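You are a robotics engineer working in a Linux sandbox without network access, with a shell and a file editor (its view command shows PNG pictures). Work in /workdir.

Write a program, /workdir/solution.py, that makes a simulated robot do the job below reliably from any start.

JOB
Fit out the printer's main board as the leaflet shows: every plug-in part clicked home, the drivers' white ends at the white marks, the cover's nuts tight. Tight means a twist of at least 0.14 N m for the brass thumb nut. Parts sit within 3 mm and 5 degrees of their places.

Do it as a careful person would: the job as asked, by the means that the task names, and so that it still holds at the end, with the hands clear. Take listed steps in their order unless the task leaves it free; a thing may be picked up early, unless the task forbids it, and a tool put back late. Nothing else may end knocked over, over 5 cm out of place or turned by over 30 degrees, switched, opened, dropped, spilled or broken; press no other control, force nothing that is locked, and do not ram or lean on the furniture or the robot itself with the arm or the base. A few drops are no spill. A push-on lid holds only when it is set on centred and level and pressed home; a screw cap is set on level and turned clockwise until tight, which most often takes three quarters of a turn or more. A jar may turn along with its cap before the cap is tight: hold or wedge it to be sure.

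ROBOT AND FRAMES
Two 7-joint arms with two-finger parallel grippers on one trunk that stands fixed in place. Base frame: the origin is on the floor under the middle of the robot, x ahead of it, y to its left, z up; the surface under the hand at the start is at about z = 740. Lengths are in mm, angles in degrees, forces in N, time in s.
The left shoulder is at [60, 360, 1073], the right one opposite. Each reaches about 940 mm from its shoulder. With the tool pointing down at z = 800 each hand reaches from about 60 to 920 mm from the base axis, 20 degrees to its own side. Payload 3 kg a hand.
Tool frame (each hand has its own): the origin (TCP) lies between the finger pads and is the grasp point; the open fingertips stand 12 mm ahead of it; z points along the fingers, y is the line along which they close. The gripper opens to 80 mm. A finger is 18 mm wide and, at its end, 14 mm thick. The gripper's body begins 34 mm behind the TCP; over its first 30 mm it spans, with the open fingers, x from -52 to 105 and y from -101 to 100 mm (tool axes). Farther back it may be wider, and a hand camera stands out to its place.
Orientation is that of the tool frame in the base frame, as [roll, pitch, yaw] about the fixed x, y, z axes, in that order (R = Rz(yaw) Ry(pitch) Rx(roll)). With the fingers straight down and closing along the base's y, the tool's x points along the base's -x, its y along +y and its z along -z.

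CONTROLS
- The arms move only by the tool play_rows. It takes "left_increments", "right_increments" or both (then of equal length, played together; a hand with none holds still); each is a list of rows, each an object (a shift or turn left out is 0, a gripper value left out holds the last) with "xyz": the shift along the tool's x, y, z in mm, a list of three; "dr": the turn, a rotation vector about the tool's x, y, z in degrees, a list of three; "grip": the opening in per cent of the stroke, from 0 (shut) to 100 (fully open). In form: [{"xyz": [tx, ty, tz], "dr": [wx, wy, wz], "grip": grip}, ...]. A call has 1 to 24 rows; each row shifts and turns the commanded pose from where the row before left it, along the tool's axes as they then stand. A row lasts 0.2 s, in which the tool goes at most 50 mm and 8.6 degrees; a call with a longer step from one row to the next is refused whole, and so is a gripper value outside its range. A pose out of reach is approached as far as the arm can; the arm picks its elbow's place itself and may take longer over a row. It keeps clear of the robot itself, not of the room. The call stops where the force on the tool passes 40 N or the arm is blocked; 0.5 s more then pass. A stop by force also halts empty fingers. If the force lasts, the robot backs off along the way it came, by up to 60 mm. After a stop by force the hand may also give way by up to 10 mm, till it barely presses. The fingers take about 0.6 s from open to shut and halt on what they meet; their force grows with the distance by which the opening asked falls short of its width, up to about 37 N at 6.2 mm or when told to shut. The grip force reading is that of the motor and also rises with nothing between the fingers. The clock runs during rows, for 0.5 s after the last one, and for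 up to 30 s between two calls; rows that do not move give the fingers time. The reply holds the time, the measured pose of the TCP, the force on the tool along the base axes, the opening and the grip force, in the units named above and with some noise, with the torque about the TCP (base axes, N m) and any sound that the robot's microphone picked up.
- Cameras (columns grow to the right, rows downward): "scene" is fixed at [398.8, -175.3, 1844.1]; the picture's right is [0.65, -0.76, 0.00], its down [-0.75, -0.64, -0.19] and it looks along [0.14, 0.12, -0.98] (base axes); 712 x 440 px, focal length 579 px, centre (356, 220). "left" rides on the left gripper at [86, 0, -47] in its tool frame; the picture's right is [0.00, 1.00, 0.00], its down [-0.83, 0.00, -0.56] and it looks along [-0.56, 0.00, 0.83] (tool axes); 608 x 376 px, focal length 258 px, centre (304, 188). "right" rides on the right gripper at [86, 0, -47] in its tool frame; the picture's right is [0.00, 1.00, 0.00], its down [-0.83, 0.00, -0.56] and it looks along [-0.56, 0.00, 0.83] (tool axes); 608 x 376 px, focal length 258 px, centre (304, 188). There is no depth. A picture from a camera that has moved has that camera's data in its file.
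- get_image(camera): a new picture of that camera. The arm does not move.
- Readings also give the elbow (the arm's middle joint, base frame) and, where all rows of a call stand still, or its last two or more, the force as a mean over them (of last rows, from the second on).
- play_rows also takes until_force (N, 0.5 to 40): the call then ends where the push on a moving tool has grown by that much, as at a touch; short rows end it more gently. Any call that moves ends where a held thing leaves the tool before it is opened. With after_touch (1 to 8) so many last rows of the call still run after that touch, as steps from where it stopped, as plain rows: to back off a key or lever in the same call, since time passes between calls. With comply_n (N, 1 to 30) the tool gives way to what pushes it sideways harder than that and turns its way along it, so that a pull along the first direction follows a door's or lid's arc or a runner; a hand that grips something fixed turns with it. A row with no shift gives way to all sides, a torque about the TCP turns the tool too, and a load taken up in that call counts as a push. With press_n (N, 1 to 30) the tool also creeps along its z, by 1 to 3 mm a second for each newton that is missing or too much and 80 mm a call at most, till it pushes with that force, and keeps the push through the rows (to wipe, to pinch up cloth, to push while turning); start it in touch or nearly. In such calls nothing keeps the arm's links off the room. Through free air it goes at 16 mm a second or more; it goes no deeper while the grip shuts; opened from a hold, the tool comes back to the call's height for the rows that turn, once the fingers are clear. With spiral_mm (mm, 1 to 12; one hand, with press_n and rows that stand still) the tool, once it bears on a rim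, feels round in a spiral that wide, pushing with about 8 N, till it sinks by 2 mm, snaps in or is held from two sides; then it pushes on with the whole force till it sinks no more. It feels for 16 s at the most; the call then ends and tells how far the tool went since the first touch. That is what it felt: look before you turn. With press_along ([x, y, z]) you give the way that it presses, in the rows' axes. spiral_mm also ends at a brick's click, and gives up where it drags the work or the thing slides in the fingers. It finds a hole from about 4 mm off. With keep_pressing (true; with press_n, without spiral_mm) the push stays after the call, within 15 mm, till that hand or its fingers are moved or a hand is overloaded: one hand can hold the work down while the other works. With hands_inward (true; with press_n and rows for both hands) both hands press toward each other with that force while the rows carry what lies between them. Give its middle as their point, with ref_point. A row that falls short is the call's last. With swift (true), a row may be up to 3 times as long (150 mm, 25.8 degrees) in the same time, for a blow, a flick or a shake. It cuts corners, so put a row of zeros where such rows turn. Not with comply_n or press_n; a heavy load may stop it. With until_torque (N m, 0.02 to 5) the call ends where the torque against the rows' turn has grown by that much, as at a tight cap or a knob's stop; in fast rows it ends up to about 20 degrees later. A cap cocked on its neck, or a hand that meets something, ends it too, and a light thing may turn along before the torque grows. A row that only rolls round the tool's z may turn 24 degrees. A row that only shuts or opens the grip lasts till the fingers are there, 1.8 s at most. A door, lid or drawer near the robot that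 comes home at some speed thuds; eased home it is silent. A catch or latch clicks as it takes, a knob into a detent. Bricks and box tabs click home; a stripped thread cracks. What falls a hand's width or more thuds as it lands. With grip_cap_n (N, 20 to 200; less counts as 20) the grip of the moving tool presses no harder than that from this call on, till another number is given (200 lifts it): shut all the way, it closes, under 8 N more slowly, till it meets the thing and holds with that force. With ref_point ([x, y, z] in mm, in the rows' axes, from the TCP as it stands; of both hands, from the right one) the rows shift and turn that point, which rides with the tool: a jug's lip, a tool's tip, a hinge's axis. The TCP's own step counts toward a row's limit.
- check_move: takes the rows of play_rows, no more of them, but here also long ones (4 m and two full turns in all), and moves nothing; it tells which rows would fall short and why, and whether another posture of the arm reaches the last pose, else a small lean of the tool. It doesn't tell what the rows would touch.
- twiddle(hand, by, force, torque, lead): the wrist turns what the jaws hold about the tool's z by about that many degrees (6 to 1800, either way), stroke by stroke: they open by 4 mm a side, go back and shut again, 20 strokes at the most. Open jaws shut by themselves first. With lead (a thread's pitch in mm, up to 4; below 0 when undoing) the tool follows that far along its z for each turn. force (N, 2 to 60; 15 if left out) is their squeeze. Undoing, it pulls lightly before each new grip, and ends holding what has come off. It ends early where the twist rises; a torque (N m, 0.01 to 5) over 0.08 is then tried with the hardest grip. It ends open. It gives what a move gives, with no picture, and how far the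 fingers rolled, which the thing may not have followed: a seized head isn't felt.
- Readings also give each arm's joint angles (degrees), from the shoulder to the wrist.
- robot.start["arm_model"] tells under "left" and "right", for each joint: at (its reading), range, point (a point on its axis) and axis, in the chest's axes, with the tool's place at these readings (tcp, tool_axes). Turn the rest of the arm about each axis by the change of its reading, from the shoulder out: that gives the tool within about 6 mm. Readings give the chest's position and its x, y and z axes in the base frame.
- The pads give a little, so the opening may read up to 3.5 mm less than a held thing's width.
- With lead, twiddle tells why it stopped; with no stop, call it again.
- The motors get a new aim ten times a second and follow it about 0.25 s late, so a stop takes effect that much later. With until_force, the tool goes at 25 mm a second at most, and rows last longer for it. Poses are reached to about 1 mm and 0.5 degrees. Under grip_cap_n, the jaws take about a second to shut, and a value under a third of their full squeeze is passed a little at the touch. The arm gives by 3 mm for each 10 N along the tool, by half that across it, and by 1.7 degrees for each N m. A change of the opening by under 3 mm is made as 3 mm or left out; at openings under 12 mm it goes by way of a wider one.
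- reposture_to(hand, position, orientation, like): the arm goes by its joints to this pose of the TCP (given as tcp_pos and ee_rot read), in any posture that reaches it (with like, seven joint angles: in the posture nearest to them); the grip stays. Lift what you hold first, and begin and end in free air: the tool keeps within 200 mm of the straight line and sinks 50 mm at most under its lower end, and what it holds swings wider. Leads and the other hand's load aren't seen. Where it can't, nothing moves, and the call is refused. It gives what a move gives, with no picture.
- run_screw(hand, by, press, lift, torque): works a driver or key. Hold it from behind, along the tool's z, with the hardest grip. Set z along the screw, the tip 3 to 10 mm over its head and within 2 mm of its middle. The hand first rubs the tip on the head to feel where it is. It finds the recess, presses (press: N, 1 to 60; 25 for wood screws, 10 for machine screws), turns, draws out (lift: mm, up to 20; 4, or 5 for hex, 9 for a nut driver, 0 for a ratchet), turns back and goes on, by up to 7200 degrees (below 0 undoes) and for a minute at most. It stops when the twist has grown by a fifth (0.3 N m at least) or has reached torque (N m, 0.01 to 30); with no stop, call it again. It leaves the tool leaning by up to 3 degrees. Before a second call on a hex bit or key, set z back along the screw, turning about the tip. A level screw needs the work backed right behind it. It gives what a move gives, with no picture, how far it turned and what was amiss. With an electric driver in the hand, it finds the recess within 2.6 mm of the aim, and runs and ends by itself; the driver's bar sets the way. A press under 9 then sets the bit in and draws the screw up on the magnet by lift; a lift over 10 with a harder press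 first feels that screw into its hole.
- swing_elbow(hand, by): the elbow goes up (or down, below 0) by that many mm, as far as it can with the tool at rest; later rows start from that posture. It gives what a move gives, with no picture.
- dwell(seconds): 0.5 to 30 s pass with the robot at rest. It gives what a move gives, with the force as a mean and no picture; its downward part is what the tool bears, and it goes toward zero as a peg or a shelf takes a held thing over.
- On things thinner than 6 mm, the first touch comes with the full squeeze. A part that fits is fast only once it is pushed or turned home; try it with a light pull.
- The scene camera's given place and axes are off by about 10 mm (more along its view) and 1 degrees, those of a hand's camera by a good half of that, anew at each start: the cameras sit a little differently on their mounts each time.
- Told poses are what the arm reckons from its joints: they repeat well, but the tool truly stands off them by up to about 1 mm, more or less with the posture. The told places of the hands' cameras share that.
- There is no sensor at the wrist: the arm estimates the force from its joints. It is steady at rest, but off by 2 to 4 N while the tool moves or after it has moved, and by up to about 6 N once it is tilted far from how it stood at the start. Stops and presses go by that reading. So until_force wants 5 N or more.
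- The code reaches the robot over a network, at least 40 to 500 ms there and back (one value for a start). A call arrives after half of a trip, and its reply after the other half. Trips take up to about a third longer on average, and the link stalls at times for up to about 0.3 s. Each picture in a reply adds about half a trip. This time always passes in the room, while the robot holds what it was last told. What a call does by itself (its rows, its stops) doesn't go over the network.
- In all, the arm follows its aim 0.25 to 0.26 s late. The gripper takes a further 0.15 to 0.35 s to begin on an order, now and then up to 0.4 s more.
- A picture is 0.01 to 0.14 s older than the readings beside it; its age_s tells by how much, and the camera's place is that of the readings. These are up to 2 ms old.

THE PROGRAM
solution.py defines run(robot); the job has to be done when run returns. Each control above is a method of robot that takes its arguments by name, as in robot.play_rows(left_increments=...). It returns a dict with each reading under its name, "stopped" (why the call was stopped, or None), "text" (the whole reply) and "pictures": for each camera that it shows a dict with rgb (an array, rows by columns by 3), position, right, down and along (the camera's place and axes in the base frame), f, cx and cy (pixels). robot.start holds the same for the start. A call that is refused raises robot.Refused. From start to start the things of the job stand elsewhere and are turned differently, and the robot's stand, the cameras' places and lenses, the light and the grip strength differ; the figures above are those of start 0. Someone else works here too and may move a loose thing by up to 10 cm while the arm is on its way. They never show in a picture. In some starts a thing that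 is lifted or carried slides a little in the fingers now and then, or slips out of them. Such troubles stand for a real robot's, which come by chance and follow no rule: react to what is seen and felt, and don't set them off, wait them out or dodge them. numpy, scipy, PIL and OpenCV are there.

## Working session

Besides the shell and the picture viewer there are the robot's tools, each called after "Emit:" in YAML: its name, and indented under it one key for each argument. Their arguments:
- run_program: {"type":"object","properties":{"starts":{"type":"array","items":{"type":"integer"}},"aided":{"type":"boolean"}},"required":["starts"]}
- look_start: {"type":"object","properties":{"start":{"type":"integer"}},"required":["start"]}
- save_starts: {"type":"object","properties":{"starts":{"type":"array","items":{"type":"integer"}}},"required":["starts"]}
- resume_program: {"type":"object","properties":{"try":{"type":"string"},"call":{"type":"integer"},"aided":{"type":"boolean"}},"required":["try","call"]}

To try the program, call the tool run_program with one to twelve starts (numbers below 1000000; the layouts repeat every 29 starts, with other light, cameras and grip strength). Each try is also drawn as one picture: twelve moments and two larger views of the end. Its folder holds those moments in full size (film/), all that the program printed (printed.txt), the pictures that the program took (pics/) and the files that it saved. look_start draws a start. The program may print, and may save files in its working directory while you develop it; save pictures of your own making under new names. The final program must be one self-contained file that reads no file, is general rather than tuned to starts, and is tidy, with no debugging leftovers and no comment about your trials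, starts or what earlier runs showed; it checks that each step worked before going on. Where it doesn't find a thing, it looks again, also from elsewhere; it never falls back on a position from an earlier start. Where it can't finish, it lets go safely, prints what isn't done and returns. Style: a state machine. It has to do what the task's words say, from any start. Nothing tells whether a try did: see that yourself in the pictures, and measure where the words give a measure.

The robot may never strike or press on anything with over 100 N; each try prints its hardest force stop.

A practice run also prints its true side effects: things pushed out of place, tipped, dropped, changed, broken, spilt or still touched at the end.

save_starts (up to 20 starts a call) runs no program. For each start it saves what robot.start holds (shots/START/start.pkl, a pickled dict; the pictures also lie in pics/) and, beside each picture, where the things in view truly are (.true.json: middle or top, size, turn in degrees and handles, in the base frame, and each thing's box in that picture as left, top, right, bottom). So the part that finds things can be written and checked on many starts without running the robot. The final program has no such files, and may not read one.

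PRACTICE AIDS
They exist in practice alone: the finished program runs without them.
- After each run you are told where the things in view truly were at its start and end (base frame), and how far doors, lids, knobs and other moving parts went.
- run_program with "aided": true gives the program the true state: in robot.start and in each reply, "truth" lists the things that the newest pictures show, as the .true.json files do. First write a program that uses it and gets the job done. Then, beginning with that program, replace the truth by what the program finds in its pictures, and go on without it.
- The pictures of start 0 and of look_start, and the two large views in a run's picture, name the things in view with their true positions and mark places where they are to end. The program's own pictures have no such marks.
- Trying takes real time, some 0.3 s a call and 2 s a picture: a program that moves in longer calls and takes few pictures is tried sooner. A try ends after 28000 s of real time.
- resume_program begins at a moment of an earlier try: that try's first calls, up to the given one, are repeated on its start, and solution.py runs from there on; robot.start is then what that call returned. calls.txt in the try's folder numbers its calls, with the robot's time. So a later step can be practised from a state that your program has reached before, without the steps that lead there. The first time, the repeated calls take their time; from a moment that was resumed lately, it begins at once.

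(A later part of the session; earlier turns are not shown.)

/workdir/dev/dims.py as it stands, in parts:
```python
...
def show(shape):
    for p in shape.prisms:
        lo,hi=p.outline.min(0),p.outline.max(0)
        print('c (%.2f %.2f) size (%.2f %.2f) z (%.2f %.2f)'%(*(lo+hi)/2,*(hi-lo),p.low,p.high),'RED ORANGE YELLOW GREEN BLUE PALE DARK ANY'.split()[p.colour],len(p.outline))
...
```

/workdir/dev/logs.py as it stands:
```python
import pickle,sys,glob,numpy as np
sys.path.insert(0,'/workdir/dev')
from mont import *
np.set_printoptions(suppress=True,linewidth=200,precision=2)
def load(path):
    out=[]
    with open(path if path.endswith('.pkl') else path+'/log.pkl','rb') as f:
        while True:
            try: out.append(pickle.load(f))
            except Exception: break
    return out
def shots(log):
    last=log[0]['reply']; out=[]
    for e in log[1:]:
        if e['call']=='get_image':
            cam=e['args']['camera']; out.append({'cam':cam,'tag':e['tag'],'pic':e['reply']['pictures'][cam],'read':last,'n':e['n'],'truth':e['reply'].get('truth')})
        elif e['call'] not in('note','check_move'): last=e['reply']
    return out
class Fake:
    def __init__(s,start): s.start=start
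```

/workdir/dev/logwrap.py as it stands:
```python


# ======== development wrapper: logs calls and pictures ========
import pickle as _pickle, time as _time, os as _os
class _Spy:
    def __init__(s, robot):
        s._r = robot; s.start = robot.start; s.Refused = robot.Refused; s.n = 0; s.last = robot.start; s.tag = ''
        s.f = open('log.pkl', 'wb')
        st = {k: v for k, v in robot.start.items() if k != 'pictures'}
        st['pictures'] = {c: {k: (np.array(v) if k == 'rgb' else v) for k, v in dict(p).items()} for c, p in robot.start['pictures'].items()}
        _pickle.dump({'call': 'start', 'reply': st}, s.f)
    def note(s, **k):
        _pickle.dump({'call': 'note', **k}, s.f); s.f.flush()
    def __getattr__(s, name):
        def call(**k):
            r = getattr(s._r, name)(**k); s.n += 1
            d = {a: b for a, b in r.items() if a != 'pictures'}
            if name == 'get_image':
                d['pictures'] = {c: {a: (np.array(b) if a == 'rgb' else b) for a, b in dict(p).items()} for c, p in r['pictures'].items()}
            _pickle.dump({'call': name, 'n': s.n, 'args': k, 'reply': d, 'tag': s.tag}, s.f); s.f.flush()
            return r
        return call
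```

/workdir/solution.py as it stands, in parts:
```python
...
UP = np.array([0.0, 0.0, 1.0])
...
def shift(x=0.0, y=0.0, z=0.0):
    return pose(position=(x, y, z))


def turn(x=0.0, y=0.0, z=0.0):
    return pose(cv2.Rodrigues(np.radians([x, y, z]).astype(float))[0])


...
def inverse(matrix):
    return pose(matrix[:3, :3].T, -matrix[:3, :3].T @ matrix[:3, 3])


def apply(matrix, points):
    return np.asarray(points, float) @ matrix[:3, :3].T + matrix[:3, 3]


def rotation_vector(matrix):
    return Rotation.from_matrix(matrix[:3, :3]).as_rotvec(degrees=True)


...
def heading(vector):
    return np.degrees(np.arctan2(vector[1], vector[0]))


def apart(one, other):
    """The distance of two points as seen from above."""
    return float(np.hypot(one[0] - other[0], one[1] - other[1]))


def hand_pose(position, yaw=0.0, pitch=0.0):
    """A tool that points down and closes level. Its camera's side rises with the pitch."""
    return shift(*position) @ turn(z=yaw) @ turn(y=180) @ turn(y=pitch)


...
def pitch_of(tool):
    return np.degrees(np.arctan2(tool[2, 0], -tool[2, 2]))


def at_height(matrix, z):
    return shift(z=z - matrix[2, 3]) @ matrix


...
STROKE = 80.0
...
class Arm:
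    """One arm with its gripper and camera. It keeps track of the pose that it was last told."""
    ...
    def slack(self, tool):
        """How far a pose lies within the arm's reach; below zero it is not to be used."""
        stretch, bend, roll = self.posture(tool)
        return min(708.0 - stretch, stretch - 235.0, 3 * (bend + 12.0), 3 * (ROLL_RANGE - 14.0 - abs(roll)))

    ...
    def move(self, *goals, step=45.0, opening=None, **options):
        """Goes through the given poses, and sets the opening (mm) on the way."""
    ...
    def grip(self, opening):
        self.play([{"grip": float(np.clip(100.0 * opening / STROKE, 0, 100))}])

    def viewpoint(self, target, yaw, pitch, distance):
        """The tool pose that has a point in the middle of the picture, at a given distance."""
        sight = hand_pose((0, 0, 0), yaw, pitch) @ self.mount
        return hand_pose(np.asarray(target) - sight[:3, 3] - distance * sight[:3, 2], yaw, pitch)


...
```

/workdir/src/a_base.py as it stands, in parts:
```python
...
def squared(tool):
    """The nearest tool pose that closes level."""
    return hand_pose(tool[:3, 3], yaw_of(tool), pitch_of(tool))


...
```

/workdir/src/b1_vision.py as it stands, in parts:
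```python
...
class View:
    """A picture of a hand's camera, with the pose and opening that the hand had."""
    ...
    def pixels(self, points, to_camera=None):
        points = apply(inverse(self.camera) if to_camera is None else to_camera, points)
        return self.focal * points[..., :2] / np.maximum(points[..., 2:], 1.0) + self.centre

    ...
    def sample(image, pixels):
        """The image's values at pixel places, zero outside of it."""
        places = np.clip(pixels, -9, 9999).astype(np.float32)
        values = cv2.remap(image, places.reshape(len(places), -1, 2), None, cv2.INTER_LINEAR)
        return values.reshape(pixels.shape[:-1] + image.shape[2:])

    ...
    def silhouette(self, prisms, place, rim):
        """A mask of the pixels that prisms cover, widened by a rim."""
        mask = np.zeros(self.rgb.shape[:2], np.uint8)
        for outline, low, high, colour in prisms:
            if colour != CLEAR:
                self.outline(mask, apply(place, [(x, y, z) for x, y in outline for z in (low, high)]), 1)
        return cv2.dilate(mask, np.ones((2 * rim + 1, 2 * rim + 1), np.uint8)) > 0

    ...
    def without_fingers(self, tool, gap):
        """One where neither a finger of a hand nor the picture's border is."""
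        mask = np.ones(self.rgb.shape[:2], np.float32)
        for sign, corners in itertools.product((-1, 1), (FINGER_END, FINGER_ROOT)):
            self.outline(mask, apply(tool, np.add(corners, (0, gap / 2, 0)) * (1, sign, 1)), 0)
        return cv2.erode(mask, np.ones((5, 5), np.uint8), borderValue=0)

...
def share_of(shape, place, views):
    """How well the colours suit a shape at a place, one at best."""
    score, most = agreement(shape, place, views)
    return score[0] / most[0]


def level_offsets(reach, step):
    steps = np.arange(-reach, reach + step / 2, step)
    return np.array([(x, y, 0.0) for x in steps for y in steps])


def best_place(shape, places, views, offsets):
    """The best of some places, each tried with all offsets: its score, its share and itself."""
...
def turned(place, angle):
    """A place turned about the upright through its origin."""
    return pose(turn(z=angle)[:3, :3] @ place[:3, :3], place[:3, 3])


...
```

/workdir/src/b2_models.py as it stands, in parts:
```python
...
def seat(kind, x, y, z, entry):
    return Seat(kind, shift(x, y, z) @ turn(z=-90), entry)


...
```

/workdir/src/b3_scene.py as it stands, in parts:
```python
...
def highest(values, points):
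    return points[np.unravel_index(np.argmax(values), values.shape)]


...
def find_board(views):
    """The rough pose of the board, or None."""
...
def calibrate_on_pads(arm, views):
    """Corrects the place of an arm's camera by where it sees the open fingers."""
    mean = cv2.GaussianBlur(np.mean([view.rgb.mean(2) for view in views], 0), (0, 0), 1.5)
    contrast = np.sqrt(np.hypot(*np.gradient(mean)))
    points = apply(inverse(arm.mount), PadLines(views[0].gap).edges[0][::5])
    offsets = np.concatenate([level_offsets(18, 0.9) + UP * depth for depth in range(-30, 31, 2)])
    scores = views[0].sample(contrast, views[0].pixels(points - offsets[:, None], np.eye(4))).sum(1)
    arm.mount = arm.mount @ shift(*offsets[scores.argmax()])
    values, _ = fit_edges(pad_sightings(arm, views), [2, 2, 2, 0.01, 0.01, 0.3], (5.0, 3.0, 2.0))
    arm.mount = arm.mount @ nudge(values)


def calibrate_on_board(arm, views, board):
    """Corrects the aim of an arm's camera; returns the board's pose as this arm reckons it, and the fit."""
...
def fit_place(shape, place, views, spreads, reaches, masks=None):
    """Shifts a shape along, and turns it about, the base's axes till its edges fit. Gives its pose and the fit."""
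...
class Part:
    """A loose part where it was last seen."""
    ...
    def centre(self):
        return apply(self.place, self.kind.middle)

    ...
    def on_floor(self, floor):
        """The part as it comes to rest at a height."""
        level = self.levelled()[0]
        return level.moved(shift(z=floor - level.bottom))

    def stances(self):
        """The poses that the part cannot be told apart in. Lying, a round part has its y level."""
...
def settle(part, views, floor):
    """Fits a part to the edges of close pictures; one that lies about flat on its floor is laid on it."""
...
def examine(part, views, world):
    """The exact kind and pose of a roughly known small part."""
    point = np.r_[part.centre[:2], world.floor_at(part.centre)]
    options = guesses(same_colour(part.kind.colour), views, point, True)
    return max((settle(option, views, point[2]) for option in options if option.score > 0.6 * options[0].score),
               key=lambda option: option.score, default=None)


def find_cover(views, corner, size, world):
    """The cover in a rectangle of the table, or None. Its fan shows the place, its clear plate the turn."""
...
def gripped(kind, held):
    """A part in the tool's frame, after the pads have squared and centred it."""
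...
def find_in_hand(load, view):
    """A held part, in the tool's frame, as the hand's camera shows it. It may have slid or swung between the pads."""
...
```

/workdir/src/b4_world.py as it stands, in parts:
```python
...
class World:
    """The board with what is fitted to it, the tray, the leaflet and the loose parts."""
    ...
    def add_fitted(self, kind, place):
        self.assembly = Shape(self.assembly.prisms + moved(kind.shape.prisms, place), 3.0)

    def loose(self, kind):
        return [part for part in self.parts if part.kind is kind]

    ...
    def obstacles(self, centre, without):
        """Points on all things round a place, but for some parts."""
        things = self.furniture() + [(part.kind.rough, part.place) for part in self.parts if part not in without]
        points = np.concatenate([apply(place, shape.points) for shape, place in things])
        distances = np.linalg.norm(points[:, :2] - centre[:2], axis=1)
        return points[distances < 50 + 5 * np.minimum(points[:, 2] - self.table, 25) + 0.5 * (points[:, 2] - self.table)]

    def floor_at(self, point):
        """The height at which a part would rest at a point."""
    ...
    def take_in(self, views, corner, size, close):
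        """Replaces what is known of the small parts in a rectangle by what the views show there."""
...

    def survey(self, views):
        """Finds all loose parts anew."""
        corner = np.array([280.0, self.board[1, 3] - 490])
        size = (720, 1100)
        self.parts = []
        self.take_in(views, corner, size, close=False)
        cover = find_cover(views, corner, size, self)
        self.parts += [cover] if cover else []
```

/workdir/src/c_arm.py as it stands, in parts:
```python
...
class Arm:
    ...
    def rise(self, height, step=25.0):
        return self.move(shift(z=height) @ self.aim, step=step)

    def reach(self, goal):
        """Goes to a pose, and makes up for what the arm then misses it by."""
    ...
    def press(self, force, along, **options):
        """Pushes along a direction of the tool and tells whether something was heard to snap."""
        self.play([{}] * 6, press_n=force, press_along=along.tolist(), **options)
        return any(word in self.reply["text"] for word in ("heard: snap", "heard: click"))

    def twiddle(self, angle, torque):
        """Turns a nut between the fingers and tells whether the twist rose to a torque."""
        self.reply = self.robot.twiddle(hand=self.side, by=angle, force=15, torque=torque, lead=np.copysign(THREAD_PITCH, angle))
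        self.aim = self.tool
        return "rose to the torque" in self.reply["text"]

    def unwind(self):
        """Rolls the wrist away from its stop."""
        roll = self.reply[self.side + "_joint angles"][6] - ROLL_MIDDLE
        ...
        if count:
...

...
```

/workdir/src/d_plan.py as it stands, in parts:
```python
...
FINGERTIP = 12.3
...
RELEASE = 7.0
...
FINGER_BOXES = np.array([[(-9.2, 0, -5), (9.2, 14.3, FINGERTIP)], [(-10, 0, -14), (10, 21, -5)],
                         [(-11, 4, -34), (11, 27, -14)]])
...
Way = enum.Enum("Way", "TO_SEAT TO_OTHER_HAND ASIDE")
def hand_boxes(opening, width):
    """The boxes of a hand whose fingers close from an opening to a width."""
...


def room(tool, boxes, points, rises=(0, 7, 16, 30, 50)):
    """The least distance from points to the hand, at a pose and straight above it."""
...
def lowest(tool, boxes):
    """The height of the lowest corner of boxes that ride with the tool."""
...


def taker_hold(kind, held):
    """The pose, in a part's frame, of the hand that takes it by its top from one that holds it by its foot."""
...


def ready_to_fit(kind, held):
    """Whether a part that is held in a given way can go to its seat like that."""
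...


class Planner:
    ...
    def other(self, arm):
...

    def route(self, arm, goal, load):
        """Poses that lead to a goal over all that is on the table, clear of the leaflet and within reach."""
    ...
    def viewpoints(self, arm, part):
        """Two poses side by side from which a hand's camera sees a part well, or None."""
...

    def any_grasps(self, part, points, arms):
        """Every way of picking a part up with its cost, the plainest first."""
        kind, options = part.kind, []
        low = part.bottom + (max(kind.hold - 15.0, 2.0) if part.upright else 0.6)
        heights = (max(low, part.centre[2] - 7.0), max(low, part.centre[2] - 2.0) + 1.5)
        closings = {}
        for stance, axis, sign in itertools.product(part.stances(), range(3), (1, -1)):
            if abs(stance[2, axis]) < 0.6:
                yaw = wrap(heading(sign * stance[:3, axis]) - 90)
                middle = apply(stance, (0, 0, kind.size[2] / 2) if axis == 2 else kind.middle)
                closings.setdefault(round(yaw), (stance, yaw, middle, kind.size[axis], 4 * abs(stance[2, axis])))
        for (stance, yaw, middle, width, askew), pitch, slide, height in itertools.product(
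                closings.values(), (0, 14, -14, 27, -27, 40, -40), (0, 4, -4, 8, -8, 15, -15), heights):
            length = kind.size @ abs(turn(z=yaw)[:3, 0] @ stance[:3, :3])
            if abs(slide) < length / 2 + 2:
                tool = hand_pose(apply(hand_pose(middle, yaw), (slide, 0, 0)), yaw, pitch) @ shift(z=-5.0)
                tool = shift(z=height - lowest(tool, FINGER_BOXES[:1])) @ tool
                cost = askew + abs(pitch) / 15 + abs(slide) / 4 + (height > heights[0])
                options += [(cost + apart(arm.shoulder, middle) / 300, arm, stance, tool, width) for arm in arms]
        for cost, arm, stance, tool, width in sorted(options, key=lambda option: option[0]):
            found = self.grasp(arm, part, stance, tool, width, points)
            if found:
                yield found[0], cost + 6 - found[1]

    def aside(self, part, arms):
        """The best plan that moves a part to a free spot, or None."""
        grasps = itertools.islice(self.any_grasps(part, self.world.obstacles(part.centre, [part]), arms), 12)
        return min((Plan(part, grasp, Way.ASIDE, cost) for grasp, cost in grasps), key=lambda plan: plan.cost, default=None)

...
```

```bash
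cd /workdir; export OMP_NUM_THREADS=1 OPENBLAS_NUM_THREADS=1; python - <<'EOF'
p='src/d_plan.py'
s=open(p).read()
a=s.index('    def any_grasps('); b=s.index('    def aside(')
s=s[:a]+'''    def any_grasps(self, part, points, arms):
        """Every way of picking a part up with its cost, the plainest first."""
        kind, closings = part.kind, {}
        middle = apply(part.place, (0, 0, kind.size[2] / 2))
        low = part.bottom + (max(kind.hold - 15.0, 2.0) if part.upright else 0.6)
        heights = (max(low, part.centre[2] - 7.0), max(low, part.centre[2] - 2.0) + 1.5)
        for askew, stance, axis, sign in itertools.product((0, 22, -22), part.stances(), range(3), (1, -1)):
            if abs(stance[2, axis]) < 0.6:
                yaw = (heading(sign * stance[:3, axis]) - 90 + askew) % 360
                closings.setdefault(yaw // 15, (abs(askew) / 3 + 4 * abs(stance[2, axis]), stance, yaw))
        options = [(cost + abs(pitch) / 15 + abs(slide) / 4 + (height > heights[0]) + apart(arm.shoulder, middle) / 300,
                    arm, stance, yaw, pitch, slide, height)
                   for (cost, stance, yaw), arm, pitch, slide, height in itertools.product(
                       closings.values(), arms, (0, 14, -14, 27, -27, 40, -40), (0, 4, -4, 8, -8, 15, -15), heights)]
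        for cost, arm, stance, yaw, pitch, slide, height in sorted(options, key=lambda option: option[0]):
            length, width, _ = abs(turn(z=-yaw) @ stance)[:3, :3] @ kind.size
            if abs(slide) < length / 2 + 2:
                tool = hand_pose(apply(hand_pose(middle, yaw), (slide, 0, 0)), yaw, pitch) @ shift(z=-5.0)
                tool = shift(z=height - lowest(tool, FINGER_BOXES[:1])) @ tool
                found = self.grasp(arm, part, stance, tool, width, points)
                if found:
                    yield found[0], cost + 6 - found[1]

'''+s[b:]
open(p,'w').write(s)
EOF
cat > src/e_job.py <<'EOF'


# ---------------------------------------------------------------------------------------------
# The job
# ---------------------------------------------------------------------------------------------

State = enum.Enum("State", "CALIBRATE SURVEY CHOOSE LOOK PICK HAND_OVER SET_DOWN AIM INSERT SCREW CHECK SEARCH FINISH END")

# Sets of overview pictures: the camera's shift ahead and outward, its height and the hand's yaw outward.
OVERVIEWS = [(0, 0, 1060, 0), (40, -110, 990, -30), (-30, 70, 1010, 20), (-60, -150, 960, -70)]
# Pictures of the board for calibration: the hand's yaw outward, its pitch and the camera's distance.
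BOARD_VIEWS = [(45, 0, 190), (0, 0, 190), (0, 30, 200), (-45, 30, 190), (-45, -15, 170), (-70, 0, 150), (-90, 15, 170),
               (-90, -15, 170), (-135, 0, 190), (-165, 0, 190)]
MEETING = (470.0, 0.0, 900.0)
ABOVE = 45.0
PLUG_FORCE, LIGHT_FORCE = 25.0, 10.0
SNUG_TORQUE, FULL_TORQUE, LEAST_TORQUE = 0.1, 0.18, 0.15
MOST_TRIES, MOST_SURVEYS = 24, 5


class Job:
    """The state machine. One arm works at a time; each state's method returns the next state."""

    def __init__(self, robot):
        self.robot = robot
        self.arms = [Arm(robot, side) for side in ("left", "right")]
        self.arm = self.arms[1]
        self.steps = [list(step) for step in STEPS]
        self.world = self.planner = None
        self.part, self.views, self.plan = None, [], None    # the part in question, its close pictures, its plan
        self.load = None                                     # the held part, in the tool's frame
        self.seat, self.place = None, None                   # where it is going, and its pose there on the board
        self.doubted = False                                 # whether the last pick was broken off over a picture
        self.tries = self.surveys = 0                        # since a part was last fitted

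    def run(self):
        state = State.CALIBRATE
        while state is not State.END:
            try:
                state = getattr(self, state.name.lower())()
            except self.robot.Refused as refusal:
                print("A move was refused:", refusal)
                state = State.END if state is State.FINISH else State.FINISH
        for step in filter(None, self.steps):
            print(f"Not done: {len(step)} x {step[0].kind.name}")

    # ----- Helpers

    @property
    def seats(self):
        """The empty seats of the leaflet's current step."""
        return next(filter(None, self.steps), [])

    @property
    def holding(self):
        return self.arm.gap > 2.5 and "left the tool" not in self.arm.reply["text"]

    def travel(self, goal, opening=None):
        """Takes the working hand to a pose and tells whether it got there."""
        way = self.planner.route(self.arm, goal, self.load) if self.planner else [goal]
        return self.arm.move(*way, opening=opening)

    def park(self):
        self.travel(hand_pose((400.0, 430.0 * self.arm.outward, 1000.0)), STROKE)

    def use(self, arm):
        """Parks the working arm if another is to work, and goes by that arm's reckoning of the board."""
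        if arm is not self.arm:
            self.park()
        self.arm = arm
        if self.world:
            self.world.board = arm.board

    def release(self):
        self.arm.grip(self.arm.gap + RELEASE + 1.0)
        self.arm.rise(ABOVE)
        self.load = None

    def overviews(self):
        """Pictures of the whole table from both hands, from other places than the last time."""
        ahead, outward, height, yaw = OVERVIEWS[self.surveys % len(OVERVIEWS)]
        self.surveys += 1
        views = []
        for arm in self.arms:
            self.use(arm)
            for x, y in ((430, 360), (630, 360), (630, 90), (430, 90)):
                sight = hand_pose((0, 0, 0), yaw * arm.outward, 18)
                tool = shift(*((x + ahead, (y + outward) * arm.outward, height) - (sight @ arm.mount)[:3, 3])) @ sight
                if arm.slack(tool) > 0:
                    self.travel(tool, STROKE)
                    views.append(arm.look())
        return views

    def board_views(self, board):
        """Close pictures of the board from many sides, with the fingers at two openings."""
        arm, views = self.arm, []
        points = self.planner.world.obstacles(board[:3, 3], [])
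        for yaw, pitch, distance in BOARD_VIEWS:
            tool = arm.viewpoint(apply(board, (-10, 0, 0)), yaw * arm.outward, pitch, distance)
            if arm.slack(tool) > 0 and tool[2, 3] > board[2, 3] + 69 and room(tool, hand_boxes(STROKE, 0), points, (0,)) > 6:
                self.travel(tool, (STROKE, 30.0)[len(views) % 2])
                views.append(arm.look())
        return views

    def tool_over_seat(self, height):
        """The tool pose that has the held part at a height over its seat."""
        return squared(self.world.board @ shift(z=height) @ self.place @ inverse(self.load.place))

    def height_over_seat(self):
        return (inverse(self.world.board) @ self.arm.tool @ self.load.place)[2, 3] - self.place[2, 3]

    def mark_fitted(self, seat, place):
        self.steps = [[other for other in step if other is not seat] for step in self.steps]
        self.world.add_fitted(seat.kind, place)
        self.tries = self.surveys = 0

    # ----- States

    def calibrate(self):
        """Finds the board, corrects both cameras and finds everything else."""
        if self.surveys >= MOST_SURVEYS:
            return State.FINISH
        views = self.overviews()
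        for arm in self.arms:
            calibrate_on_pads(arm, [view for view in views if view.arm is arm])
        board = find_board(views)
        if board is None:
            return State.CALIBRATE
        self.planner = Planner(World(board, views), self.arms)
        for arm in reversed(self.arms):
            self.use(arm)
            arm.board, fit = calibrate_on_board(arm, self.board_views(board), board)
            if fit < 0.45:
                return State.CALIBRATE
        self.world = self.planner.world = World(self.arm.board, views)
        self.world.survey(views)
        return State.CHOOSE

    def survey(self):
        if self.surveys >= MOST_SURVEYS:
            return State.FINISH
        self.part = None
        self.world.survey(self.overviews())
        return State.CHOOSE

    def choose(self):
        """Decides on the next part and its way. It is picked only right after a close look by the same hand."""
        self.tries += 1
        if not self.seats or self.tries > MOST_TRIES:
            return State.FINISH
        kind = self.seats[0].kind
        known = self.world.loose(kind)
        if len(known) < len(self.seats) and not self.surveys:
            return State.SURVEY
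        self.plan = self.planner.choose(self.seats, self.part, self.arm)
        if self.plan and self.plan.part is self.part and self.plan.grasp.arm is self.arm:
            return State.PICK
        if self.plan:
            self.part = self.plan.part
            self.use(self.plan.grasp.arm)
            return State.LOOK
        alike = [part for part in self.world.parts if part.kind.colour == kind.colour and not part.fit]
        if not alike:
            return State.SURVEY
        self.part = min(alike, key=lambda part: (part.kind is not kind, part.share))
        self.use(min(self.arms, key=lambda arm: apart(arm.shoulder, self.part.centre)))
        return State.LOOK

    def look(self):
        """Takes two close pictures of a part and its surroundings."""
        world, expected = self.world, self.part
        if not self.planner.viewpoints(self.arm, expected):
            self.use(self.planner.other(self.arm))
        self.part, self.views = None, []
        for tool in self.planner.viewpoints(self.arm, expected) or ():
            self.travel(tool, STROKE)
            self.views.append(self.arm.look())
        if not self.views:
            return State.SURVEY
        world.take_in(self.views, expected.centre[:2] - 130, (260, 260), close=True)
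        self.part = world.find_again(expected, self.views)
        return State.CHOOSE

    def pick(self):
        """Makes sure from just above that the part is still there, grips it and lifts it."""
        arm, part, grasp = self.arm, self.part, self.plan.grasp
        if not self.travel(shift(z=ABOVE) @ grasp.tool, grasp.opening):
            return State.LOOK
        view = arm.look()
        self.doubted = not self.doubted and share_of(part.kind.shape, part.place, [view]) < 0.15
        if self.doubted:
            return State.LOOK
        seen = settle(part, self.views + [view], self.world.floor_at(part.centre))
        change = seen.place @ inverse(part.place)
        tool = shift(*(seen.centre - part.centre)) @ turned(grasp.tool, rotation_vector(change)[2])
        top = apply(seen.place, part.kind.shape.corners)[:, 2].max()
        drop = np.clip(top + 4.0 - lowest(tool, FINGER_BOXES[:1]), 5.0, ABOVE)
        if arm.reach(shift(z=drop) @ tool):
            arm.move(shift(z=-drop) @ arm.aim, until_force=10)
        if arm.tool[2, 3] < tool[2, 3] + 2.5:
            arm.grip(0.0)
            if part.kind.size.min() - 3.5 < arm.gap < grasp.width + 2.0 and arm.gap > 0.6 * grasp.width:
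                self.load = gripped(part.kind, inverse(arm.tool) @ change @ grasp.tool @ grasp.held)
                self.world.parts.remove(part)
                self.part = None
                arm.rise(ABOVE, step=15.0)
                onward = {Way.TO_SEAT: State.AIM, Way.TO_OTHER_HAND: State.HAND_OVER, Way.ASIDE: State.SET_DOWN}
                return onward[self.plan.way] if self.holding else State.SEARCH
            arm.grip(grasp.opening)
        arm.rise(ABOVE)
        return State.LOOK

    def hand_over(self):
        """Offers the top of a part to the other hand, which looks at it and takes it."""
        giver, taker, kind = self.arm, self.planner.other(self.arm), self.load.kind
        hold = taker_hold(kind, self.load.place)
        spread_angle = np.degrees(np.arccos(np.clip((self.load.place @ hold)[2, 2], -1, 1)))
        meeting = hand_pose(MEETING + UP * max(0.0, spread_angle - 100.0), -90.0 * giver.outward, -spread_angle / 2)
        arrived = self.travel(meeting)
        if not (arrived and self.holding):
            return State.SET_DOWN if self.holding else State.SEARCH
        offered = Part(kind, taker.board @ inverse(giver.board) @ giver.tool @ self.load.place)
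        width, views = giver.gap + 1.0, []
        for backs in ((140.0, 60.0), (25.0,)):
            arrived = arrived and taker.move(*(squared(offered.place @ hold @ shift(z=-back)) for back in backs),
                                             opening=width + 12.0)
            views.append(taker.look())
            offered = find_offered(offered, views, giver)
        goal = squared(offered.place @ hold)
        if arrived and offered.share > 0.2 and taker.reach(goal @ shift(z=-14.0)):
            taker.move(taker.aim @ shift(z=14.0), until_force=8)
            taker.grip(0.0)
        taken = width - 7.0 < taker.gap < width + 3.0
        if taken:
            self.load = gripped(kind, inverse(taker.tool) @ offered.place)
        keeper, leaver = (taker, giver) if taken else (giver, taker)
        leaver.grip(width + 12.0)
        leaver.move(leaver.aim @ shift(z=-25.0), leaver.aim @ shift(z=-140.0), step=30.0)
        self.arm, load, self.load = leaver, self.load, None
        self.use(keeper)
        self.load = load
        return State.SEARCH if not self.holding else State.AIM if taken else State.SET_DOWN

    def set_down(self):
        """Puts the held part down at a free spot."""
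        arm, load = self.arm, self.load
        for _ in range(3):
            spot = self.planner.spot(arm, load, self.seats)
            if spot is None:
                return State.FINISH
            if self.travel(shift(z=20.0) @ spot) and self.holding:
                arm.move(spot, until_force=7)
            if not self.holding:
                return State.SEARCH
            self.world.parts.append(Part(load.kind, spot @ load.place).on_floor(self.world.table))
            if arm.tool[2, 3] < spot[2, 3] + 10.0:
                self.release()
                return State.CHOOSE
        return State.FINISH

    def aim(self):
        """Brings the held part over its seat, and sees how the part sits in the hand and the board under it."""
        arm, kind = self.arm, self.load.kind
        self.tries += 1
        fitting = ready_to_fit(kind, self.load.place) and self.planner.fitting(arm, kind, self.load.place, self.seats)
        if not fitting or self.tries > MOST_TRIES:
            return State.SET_DOWN
        self.seat, self.place = fitting
        self.world.board = arm.board
        arrived = self.travel(self.tool_over_seat(self.seat.entry + 14.0))
        if not (arrived and self.holding):
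            return State.SET_DOWN if self.holding else State.SEARCH
        view = arm.look()
        self.load = find_in_hand(self.load, view)
        self.world.board = find_board_again(self.world, view, self.load)
        return State.INSERT if ready_to_fit(kind, self.load.place) else State.SET_DOWN

    def insert(self):
        """Pushes the held part into its socket or on to its post, feeling for it if need be."""
        arm, kind = self.arm, self.load.kind
        force, down = PLUG_FORCE if kind in PLUG_INS else LIGHT_FORCE, -self.load.place[:3, 2]
        home = self.seat.entry - 1.8 if kind is NUT else 1.5
        arm.reach(self.tool_over_seat(self.seat.entry + 2.5))
        for options in ({}, {"spiral_mm": 4}):
            if not self.holding:
                return State.SEARCH
            snapped = arm.press(force, down, **options)
            if snapped and kind in PLUG_INS or self.height_over_seat() < home and (options or kind not in PLUG_INS):
                return State.SCREW if kind is NUT else State.CHECK
        arm.rise(30.0)
        return State.AIM if self.holding else State.SEARCH

    def screw(self):
        """Runs a nut down its post and tightens it."""
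        arm = self.arm
        snug = any(arm.twiddle(800, SNUG_TORQUE) for _ in range(5))
        self.tight = snug and any(arm.twiddle(40, torque) for torque in (FULL_TORQUE, LEAST_TORQUE, LEAST_TORQUE))
        self.load = None
        arm.rise(ABOVE)
        arm.unwind()
        return State.CHECK

    def check(self):
        """Lets go of a fitted part and sees whether it sits in its place."""
        kind = self.seat.kind
        if self.load:
            self.release()
        self.part = find_fitted(kind, self.world.board @ self.place, self.arm.look())
        self.world.board = self.arm.board
        if self.part.share > 0.2 and abs((inverse(self.world.board) @ self.part.place)[2, 3] - self.place[2, 3]) < 3.0:
            self.mark_fitted(self.seat, self.place)
            self.part = None
            return State.CHOOSE
        return State.LOOK

    def search(self):
        """Looks for a part that has left the fingers, first where that happened."""
        lost = Part(self.load.kind, self.arm.tool @ self.load.place)
        self.part, self.load, self.surveys = lost.on_floor(self.world.floor_at(lost.centre)), None, 0
        return State.LOOK

    def finish(self):
        """Puts down what is still held and takes both hands out of the way."""
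        if self.load:
            self.arm.move(at_height(self.arm.aim, self.world.table + FINGERTIP), until_force=7)
            self.release()
        self.park()
        return State.END


def run(robot):
    Job(robot).run()
EOF
python - <<'EOF'
def sub(path, old, new, count=1):
    s=open(path).read(); assert s.count(old)>=1, (path, old); open(path,'w').write(s.replace(old,new,count))
p='/workdir/src/b3_scene.py'
s=open(p).read()
s+='''

def find_offered(part, views, giver):
    """A part in the fingers of one hand as the other hand's camera shows it."""
    masks = [view.clear * view.without_fingers(giver.tool, giver.gap) for view in views]
    place, fit = fit_place(part.kind.shape, part.place, views, [1.5, 1.5, 1.5, 4, 1, 1], (6.0, 4.0, 3.0, 2.0, 2.0), masks)
    return Part(part.kind, place, share=share_of(part.kind.shape, place, views), fit=fit)


def find_board_again(world, view, load):
    """The pose of the board as a close picture shows it past a held part."""
    mask = view.clear * ~view.silhouette(load.kind.shape.prisms, view.tool @ load.place, 3)
    return fit_place(world.assembly, world.board, [view], [1, 1, 0.02, 0.001, 0.001, 0.02], (4.0, 3.0, 2.0), [mask])[0]


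def find_fitted(kind, place, view):
    """A part at or above its seat, as a picture shows it."""
    place = best_place(kind.shape, [place], [view], np.outer(np.arange(-2.0, 13.0), UP))[2]
    place, fit = fit_place(kind.shape, place, [view], [0.2, 0.2, 2, 0.1, 0.1, 0.1], (4.0, 3.0, 2.0))
    return Part(kind, place, share=share_of(kind.shape, place, [view]), fit=fit)
'''
open(p,'w').write(s)
sub('/workdir/src/b4_world.py','''    def survey(self, views):''','''    def find_again(self, expected, views):
        """The part that close views show where one was expected, exactly placed; or None."""
        if expected.kind is COVER:
            cover = find_cover(views, expected.centre[:2] - 130, (260, 260), self)
            self.parts = [part for part in self.parts if part.kind is not COVER] + [cover] * bool(cover)
            return cover if cover and apart(cover.centre, expected.centre) < 30 else None
        rough = min((part for part in self.parts if part.kind.colour == expected.kind.colour),
                    key=lambda part: apart(part.centre, expected.centre), default=None)
        if rough is None or apart(rough.centre, expected.centre) > 30:
            return None
        self.parts.remove(rough)
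        exact = examine(rough, views, self)
        if exact is None or exact.share < 0.3:
            return None
        self.parts.append(exact)
        return exact

    def survey(self, views):''')
EOF
cat > dev/devrun.py <<'EOF'


# ======== development only: trace of the states ========
np.set_printoptions(suppress=True, linewidth=200, precision=1)
def _pp(place):
    return '%s y%.0f t%.0f' % (place[:3, 3].round(1), heading(place[:3, 0]) if abs(place[2, 2]) > .7 else heading(place[:3, 2]), np.degrees(np.arccos(np.clip(place[2, 2], -1, 1))))
def _held(p):
    return '%s p%.1f' % (p.place[:3, 3].round(1), np.degrees(np.arctan2(p.place[0, 2], -p.place[2, 2])))
def _trace(robot):
    out = open('trace.txt', 'w')
    def say(*a): print(*a, file=out, flush=True)
    def wrap_state(name):
        f = getattr(Job, name)
        def g(self):
            robot.tag = name; n0 = robot.n; c0 = _time.process_time(); before = self.load
            robot.note(state=name, n=n0, arm=self.arm.side, mounts=[a.mount for a in self.arms], boards=[a.board for a in self.arms],
                       board=self.world and self.world.board, load=self.load and (self.load.kind.name, self.load.place),
                       part=self.part and (self.part.kind.name, self.part.place), place=self.place,
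                       parts=self.world and [(p.kind.name, p.place) for p in self.world.parts],
                       prisms=self.world and [tuple(p) for p in self.world.assembly.prisms] if name in ('aim', 'check', 'look', 'survey') else None,
                       furniture=self.world and (self.world.leaflet, self.world.tray), steps=[[s.place for s in st] for st in self.steps])
            r = f(self); x = ''
            if name in ('calibrate', 'survey') and self.world: x = '%d parts %s' % (len(self.world.parts), [_pp(a.board) for a in self.arms])
            if name == 'choose' and self.plan and self.seats: x = '%s %s %s o%.0f p%.0f' % (self.plan.part.kind.name, self.plan.part.centre.round(), self.plan.way.name, self.plan.grasp.opening - self.plan.grasp.width, pitch_of(self.plan.grasp.tool))
            if name in ('look', 'check') and self.part: x = '%s %s s%.2f f%.2f' % (self.part.kind.name, _pp(self.part.place), self.part.share, self.part.fit)
            if name in ('pick', 'hand_over', 'aim') and self.load: x = 'gap %.1f held %s s%.2f f%.2f' % (self.arm.gap, _held(self.load), self.load.share, self.load.fit)
            if name == 'aim' and self.load: x += ' seat %s board %s' % (self.place[:2, 3], (self.world.board - self.arm.board)[:3, 3].round(2))
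            if name == 'insert' and self.load: x = 'off %s' % ((inverse(self.world.board) @ self.arm.tool @ self.load.place - self.place)[:3, 3].round(1))
            say('%4d t%4.0f c%4.1f %s %s>%s %s' % (n0, self.arm.reply['t'], _time.process_time() - c0, self.arm.side[0], name, r.name, x))
            return r
        setattr(Job, name, g)
    for s in State:
        if s.name != 'END': wrap_state(s.name.lower())
    def wrap_fn(name, show):
        f = globals()[name]
        def g(*a, **k):
            r = f(*a, **k); say('        ', name, show(r, *a)); return r
        globals()[name] = g
    wrap_fn('find_offered', lambda r, p, *a: 'd %s rot %s s%.2f f%.2f' % ((r.centre - p.centre).round(1), rotation_vector(r.place @ inverse(p.place)).round(1), r.share, r.fit))
    wrap_fn('find_fitted', lambda r, k, p, *a: 'd %s s%.2f f%.2f' % ((r.place - p)[:3, 3].round(1), r.share, r.fit))
    wrap_fn('calibrate_on_board', lambda r, a, v, *b: '%d views fit %.2f' % (len(v), r[1]))
    def odd(name, k, r):
        text = [l for l in r['text'].split('\n') if not l.startswith(('left_', 'right_', 'chest', 't:')) and 'joints allow' not in l and 'stops so far' not in l and 'truth' not in l]
        if text and name != 'get_image':
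            side = k.get('hand') or ('left' if 'left_increments' in k else 'right')
            say('        ', robot.n, name, {a: b for a, b in k.items() if a in ('by', 'torque', 'press_n', 'spiral_mm')}, r[side + '_tcp_pos'], ' | '.join(text)[:260])
    robot.hook = odd
def run(robot):
    t0 = _time.time()
    robot = _Spy(robot); _trace(robot)
    job = Job(robot); job.run()
    print('real %.0f cpu %.0f calls %d' % (_time.time() - t0, _time.process_time(), robot.n))
EOF
python - <<'EOF'
s=open('/workdir/dev/logwrap.py').read()
s=s.replace("s.tag = ''\n","s.tag = ''; s.hook = lambda *a: None\n").replace("            return r\n","            s.hook(name, k, r)\n            return r\n")
s=s.replace("{a: (np.array(b) if a == 'rgb' else b) for a, b in dict(p).items()} for c, p in r['pictures'].items()}","{a: (cv2.imencode('.png', np.array(b))[1] if a == 'rgb' else b) for a, b in dict(p).items()} for c, p in r['pictures'].items()}")
open('/workdir/dev/logwrap.py','w').write(s)
s=open('/workdir/dev/logs.py').read()
s=s.replace("            except Exception: break\n    return out","""            except Exception: break
    import cv2
    for e in out:
        if e['call']=='get_image':
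            for p in e['reply']['pictures'].values():
                if p['rgb'].ndim<3: p['rgb']=cv2.imdecode(p['rgb'],1)
    return out""")
open('/workdir/dev/logs.py','w').write(s)
EOF
cat > dev/build.sh <<'EOF'
#!/bin/bash
# build.sh [dev [extra]]
cd /workdir
cat src/*.py > solution.py
if [ "$1" = dev ]; then cat dev/logwrap.py dev/devrun.py $2 >> solution.py; fi
python -m pyflakes solution.py 2>/dev/null || python -c "import ast;ast.parse(open('solution.py').read())"
EOF
chmod +x dev/build.sh; dev/build.sh dev; python tmp/plan.py 16 0; df -h /workdir | tail -1; du -sh runs
```

```text
0 16s dL dL dL8 [driver r p0 o12 (483,-19)] dR [driver l p0 o12 (644,84)] dR rR [blue f r p0 o12 (787,-91)] bL> rL> tR [termin r p14 o12 (561,-252)] tR sR sR sR [sleeve l p-14 o12 (815,13)] sR cR nL nL nL [nut l p-14 o12 (585,11)] nR
16 10s dR dR dR dR [driver l p0 o12 (481,107)] dR rR [blue f r p-27 o12 (860,-274)] bL> rL> tR tR sR sR sR sR cR nR nL nR [nut l p0 o12 (609,108)] nR
/dev/vda        252G  2.5G   79G   3% /
913M	runs
```

Emit:
run_program:
  starts: [0]
  aided: true

```text
start 0: the program crashed; ended at 21 s after 18 calls; force stops 0; side effects: none; picture: runs/015_start0/film.png
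truly, at the start (base frame, mm): spacer sleeve middle [739.0, -41.0, 760.0], turned -103.0 degrees; spacer sleeve middle [814.0, 14.0, 760.0], turned -5.0 degrees; spacer sleeve middle [444.0, -50.0, 760.0], turned 152.0 degrees; spacer sleeve middle [517.0, -114.0, 760.0], turned -98.0 degrees; fan cover middle [710.0, -392.0, 752.0], turned 63.0 degrees; motor driver middle [375.0, 191.0, 751.0], turned 35.0 degrees; motor driver middle [648.0, 139.0, 751.0], turned -103.0 degrees; motor driver middle [644.0, 84.0, 751.0], turned 100.0 degrees; motor driver middle [484.0, -19.0, 751.0], turned 89.0 degrees; motor driver middle [519.0, -65.0, 751.0], turned 22.0 degrees; terminal block middle [519.0, -426.0, 751.0], turned 171.0 degrees; terminal block middle [561.0, -252.0, 751.0], turned 0.0 degrees; red fuse middle [513.0, 241.0, 743.0], turned 0.0 degrees; blue fuse middle [787.0, -88.0, 743.0], turned -93.0 degrees; yellow relay middle [481.0, -138.0, 753.0], turned 2.0 degrees; brass thumb nut middle [512.0, 133.0, 748.0], turned 129.0 degrees
truly, at the end (base frame, mm): spacer sleeve middle [739.0, -41.0, 760.0], turned -103.0 degrees; spacer sleeve middle [814.0, 14.0, 760.0], turned -5.0 degrees; spacer sleeve middle [444.0, -50.0, 760.0], turned 152.0 degrees; spacer sleeve middle [517.0, -114.0, 760.0], turned -98.0 degrees; fan cover middle [710.0, -392.0, 752.0], turned 63.0 degrees; motor driver middle [375.0, 191.0, 751.0], turned 35.0 degrees; motor driver middle [648.0, 139.0, 751.0], turned -103.0 degrees; motor driver middle [644.0, 84.0, 751.0], turned 100.0 degrees; motor driver middle [484.0, -19.0, 751.0], turned 89.0 degrees; motor driver middle [519.0, -65.0, 751.0], turned 22.0 degrees; terminal block middle [519.0, -426.0, 751.0],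 turned 171.0 degrees; terminal block middle [561.0, -252.0, 751.0], turned 0.0 degrees; red fuse middle [513.0, 241.0, 743.0], turned 0.0 degrees; blue fuse middle [787.0, -88.0, 743.0], turned -93.0 degrees; yellow relay middle [481.0, -138.0, 753.0], turned 2.0 degrees; brass thumb nut middle [512.0, 133.0, 748.0], turned 129.0 degrees
Traceback (most recent call last):
  File "solution.py", line 1707, in run
    job = Job(robot); job.run()
                      ~~~~~~~^^
  File "solution.py", line 1341, in run
    state = getattr(self, state.name.lower())()
  File "solution.py", line 1678, in g
    r = f(self); x = ''
  File "solution.py", line 1426, in calibrate
    calibrate_on_pads(arm, [view for view in views if view.arm is arm])
    ~~~~~~~~~~~~~~~~~^^^^^^^^^^^^^^^^^^^^^^^^^^^^^^^^^^^^^^^^^^^^^^^^^^
  File "solution.py", line 554, in calibrate_on_pads
    scores = views[0].sample(contrast, views[0].pixels(points - offsets[:, None], np.eye(4))).sum(1)
             ~~~~~~~~~~~~~~~^^^^^^^^^^^^^^^^^^^^^^^^^^^^^^^^^^^^^^^^^^^^^^^^^^^^^^^^^^^^^^^^^
  File "solution.py", line 240, in sample
    values = cv2.remap(image, places.reshape(len(places), -1, 2), None, cv2.INTER_LINEAR)
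cv2.error: OpenCV(4.12.0) /io/opencv/modules/imgproc/src/imgwarp.cpp:1713: error: (-215:Assertion failed) dst.cols < SHRT_MAX && dst.rows < SHRT_MAX && src.cols < SHRT_MAX && src.rows < SHRT_MAX in function 'remap'
```

```bash
cd /workdir; export OMP_NUM_THREADS=1 OPENBLAS_NUM_THREADS=1; python - <<'EOF'
def sub(path, old, new, count=1):
    s=open(path).read(); assert s.count(old)>=1, (path, old); open(path,'w').write(s.replace(old,new,count))
sub('src/b3_scene.py','''    offsets = np.concatenate([level_offsets(18, 0.9) + UP * depth for depth in range(-30, 31, 2)])
    scores = views[0].sample(contrast, views[0].pixels(points - offsets[:, None], np.eye(4))).sum(1)
    arm.mount = arm.mount @ shift(*offsets[scores.argmax()])
''','''    offsets = np.array([level_offsets(18, 0.9) + UP * depth for depth in range(-30, 31, 2)])
    scores = [View.sample(contrast, views[0].pixels(points - layer[:, None], np.eye(4))).sum(1) for layer in offsets]
    arm.mount = arm.mount @ shift(*highest(np.array(scores), offsets))
''')
EOF
cat tmp/cal.py; time python tmp/cal.py 2>&1 | tail -30
```

```text
import sys; sys.path.insert(0,'dev')
from vis import *
res={}
for st in [0,2,4,6,7,13,16,20,22,23,25,27]:
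    arms,V,log=views_of(f'runs/014_start{st}',lambda s:s['tag'] in('survey','cal'))
    m0={s:a.mount for s,a in arms.items()}; t=time.time()
    for a in arms.values(): calibrate_on_pads(a,[v for v in V if v.tag=='survey' and v.arm is a])
    B=find_board([v for v in V if v.tag=='survey']); t1=time.time()-t
    for s,a in arms.items():
        m1=a.mount; t=time.time(); C=[v for v in V if v.tag=='cal' and v.arm is a]
        b,share=calibrate_on_board(a,C,B)
        d=inverse(m1)@a.mount; res[st,s]=(a.mount,b)
        print(st,s[0],len(C),B[:3,3].round(),b[:3,3],round(heading(b[:3,0]),2),'share %.2f'%share,(inverse(m0[s])@m1)[:3,3].round(),d[:3,3].round(1),rotation_vector(d).round(1),'%.1f %.1f'%(t1,time.time()-t))
pickle.dump(res,open('tmp/cal3.pkl','wb'))
0 l 8 [ 632. -120.  756.] [ 630.09 -120.01  755.79] 0.0 share 0.80 [-2.  2. 12.] [ 0.7  0.7 -0.3] [ 0.5 -0.3  0.2] 1.9 3.0
0 r 10 [ 632. -120.  756.] [ 630.09 -119.92  755.72] -0.04 share 0.81 [ 5. -1. -0.] [-0.5  0.9 -0.5] [ 0.6  0.2 -0.1] 1.9 3.4
2 l 8 [ 628. -120.  756.] [ 630.75 -119.95  756.44] 0.07 share 0.65 [-6.  2. -1.] [ 1.3 -0.5  0.1] [-0.3 -0.6  0.3] 1.4 2.6
2 r 10 [ 628. -120.  756.] [ 630.59 -119.61  756.78] -0.05 share 0.71 [  0.   2. -10.] [ 1.  -1.2  0.3] [-0.6 -0.4  0.3] 1.4 3.5
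4 l 8 [681.  32. 756.] [680.13  30.49 755.78] -0.09 share 0.77 [-1. -3.  5.] [ 0.8  0.6 -0.3] [ 0.4 -0.4  0.2] 1.3 2.4
4 r 8 [681.  32. 756.] [679.64  30.42 755.73] 0.13 share 0.70 [-0.  6. 10.] [ 1.3  0.1 -0. ] [ 0.1 -0.6  0.3] 1.3 2.5
6 l 7 [ 632. -168.  756.] [ 629.77 -169.67  755.27] 0.12 share 0.69 [ 5. -3. -0.] [-0.7 -0.2 -0. ] [-0.1  0.3 -0.2] 1.3 2.2
6 r 10 [ 632. -168.  756.] [ 629.85 -169.63  755.79] 0.06 share 0.65 [-3. -4. -1.] [ 0.8 -0.1 -0.2] [ 0.  -0.3  0.2] 1.3 3.2
7 l 8 [ 632. -119.  756.] [ 630.3  -119.96  755.78] 0.01 share 0.83 [ 1. -2.  7.] [-0.8  1.2 -0.4] [ 0.7  0.3 -0.2] 1.4 2.6
7 r 10 [ 632. -119.  756.] [ 630.15 -119.6   755.07] 0.07 share 0.71 [-4. -1. -2.] [ 0.7  0.4 -0.2] [ 0.2 -0.3  0.2] 1.4 3.2
13 l 8 [631. -20. 756.] [630.16 -19.98 755.75] 0.02 share 0.83 [  0.  -3. -11.] [ 0.8 -0.4  0.3] [-0.2 -0.3  0.2] 1.4 2.6
13 r 9 [631. -20. 756.] [629.93 -19.83 755.82] -0.02 share 0.77 [-7. -1.  1.] [ 0.2 -0.2  0.1] [-0.1 -0.1  0.1] 1.4 2.9
16 l 3 [ 681. -169.  756.] [ 680.07 -170.06  755.67] -0.06 share 0.81 [ 3. -2.  7.] [-0.8  0.7 -0.3] [ 0.4  0.3 -0.2] 1.4 1.0
16 r 10 [ 681. -169.  756.] [ 680.37 -169.96  756.37] -0.03 share 0.72 [  1.  -6. -15.] [-0.2  0.1 -0.2] [ 0.1  0.  -0. ] 1.4 3.2
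20 l 8 [629. -20. 756.] [630.11 -19.68 755.94] 0.14 share 0.76 [ 0. -1. -1.] [-0.5 -0.2  0.1] [-0.1  0.2 -0.1] 1.4 2.6
20 r 10 [629. -20. 756.] [630.08 -20.82 755.96] 0.01 share 0.74 [ 6. 10.  0.] [ 0.4 -0.4  0.1] [-0.2 -0.2  0.1] 1.4 3.2
22 l 8 [ 629. -120.  756.] [ 630.44 -119.98  756.69] -0.11 share 0.73 [-2. -1.  0.] [ 0.9 -0.3  0.1] [-0.2 -0.4  0.2] 1.3 2.2
22 r 10 [ 629. -120.  756.] [ 630.7  -120.25  755.91] -0.04 share 0.75 [ 2. -1.  6.] [-0.7 -0.4  0.1] [-0.3  0.3 -0.1] 1.3 2.6
23 l 9 [632. -20. 756.] [629.17 -19.48 754.5 ] -0.15 share 0.76 [1. 8. 7.] [ 0.1  0.7 -0.3] [ 0.5 -0.1  0. ] 1.3 3.5
23 r 10 [632. -20. 756.] [629.55 -19.91 755.02] 0.05 share 0.77 [ 5. -4. -2.] [-0.1 -0.   0.5] [0.3 0.6 0.9] 1.3 3.8
25 l 8 [628. -68. 756.] [629.98 -70.11 756.09] -0.04 share 0.63 [7. 1. 3.] [-2.9 -1.2  0.3] [-0.8  1.2 -0.6] 1.7 3.4
25 r 10 [628. -68. 756.] [629.59 -69.89 755.77] 0.15 share 0.69 [ 4.  4. -2.] [ 0.4 -0.3  0.1] [-0.1 -0.2  0.1] 1.7 3.7
27 l 7 [ 632. -168.  756.] [ 629.94 -169.85  755.69] -0.09 share 0.74 [7. 2. 8.] [-2.3 -0.1 -0.1] [-0.   1.  -0.5] 1.3 2.2
27 r 10 [ 632. -168.  756.] [ 629.96 -169.62  756.02] -0.0 share 0.73 [-4. -3.  3.] [1.4 0.2 0. ] [ 0.1 -0.6  0.4] 1.3 3.4
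real	1m28.004s
user	1m25.615s
sys	0m2.026s
```

```bash
cd /workdir; dev/build.sh dev; wc -l src/*
```

```text
   85 src/a_base.py
  310 src/b1_vision.py
  105 src/b2_models.py
  294 src/b3_scene.py
   98 src/b4_world.py
  138 src/c_arm.py
  271 src/d_plan.py
  332 src/e_job.py
 1633 total
```

Emit:
run_program:
  starts: [0]
  aided: true

```text
start 0: the program ran to its end; ended at 1103 s after 526 calls; force stops 17, the hardest at 52 N; side effects: none; picture: runs/016_start0/film.png
truly, at the start (base frame, mm): spacer sleeve middle [739.0, -41.0, 760.0], turned -103.0 degrees; spacer sleeve middle [814.0, 14.0, 760.0], turned -5.0 degrees; spacer sleeve middle [444.0, -50.0, 760.0], turned 152.0 degrees; spacer sleeve middle [517.0, -114.0, 760.0], turned -98.0 degrees; fan cover middle [710.0, -392.0, 752.0], turned 63.0 degrees; motor driver middle [375.0, 191.0, 751.0], turned 35.0 degrees; motor driver middle [648.0, 139.0, 751.0], turned -103.0 degrees; motor driver middle [644.0, 84.0, 751.0], turned 100.0 degrees; motor driver middle [484.0, -19.0, 751.0], turned 89.0 degrees; motor driver middle [519.0, -65.0, 751.0], turned 22.0 degrees; terminal block middle [519.0, -426.0, 751.0], turned 171.0 degrees; terminal block middle [561.0, -252.0, 751.0], turned 0.0 degrees; red fuse middle [513.0, 241.0, 743.0], turned 0.0 degrees; blue fuse middle [787.0, -88.0, 743.0], turned -93.0 degrees; yellow relay middle [481.0, -138.0, 753.0], turned 2.0 degrees; brass thumb nut middle [512.0, 133.0, 748.0], turned 129.0 degrees
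truly, at the end (base frame, mm): spacer sleeve middle [739.0, -41.0, 760.0], turned -103.0 degrees; spacer sleeve middle [814.0, 14.0, 760.0], turned -5.0 degrees; spacer sleeve middle [444.0, -50.0, 760.0], turned 152.0 degrees; spacer sleeve middle [517.0, -114.0, 760.0], turned -98.0 degrees; fan cover middle [710.0, -392.0, 752.0], turned 63.0 degrees; motor driver middle [650.0, -64.0, 767.0], turned -90.0 degrees; motor driver middle [650.0, -92.0, 767.0], turned -91.0 degrees; motor driver middle [650.0, -148.0, 767.0], turned -90.0 degrees; motor driver middle [650.0, -176.0, 767.0], turned -89.0 degrees; motor driver middle [650.0, -120.0, 767.0], turned -89.0 degrees; terminal block middle [602.0, -96.0, 768.0], turned -90.0 degrees; terminal block middle [501.0, -20.0, 751.0], turned 100.0 degrees; red fuse middle [602.0, -123.0, 765.0], turned -90.0 degrees; blue fuse middle [602.0, -142.0, 765.0], turned -90.0 degrees; yellow relay middle [602.0, -170.0, 769.0], turned -90.0 degrees; brass thumb nut middle [512.0, 133.0, 748.0], turned 129.0 degrees
Not done: 2 x terminal block
Not done: 4 x sleeve
Not done: 1 x cover
Not done: 4 x nut
real 786 cpu 63 calls 526
```

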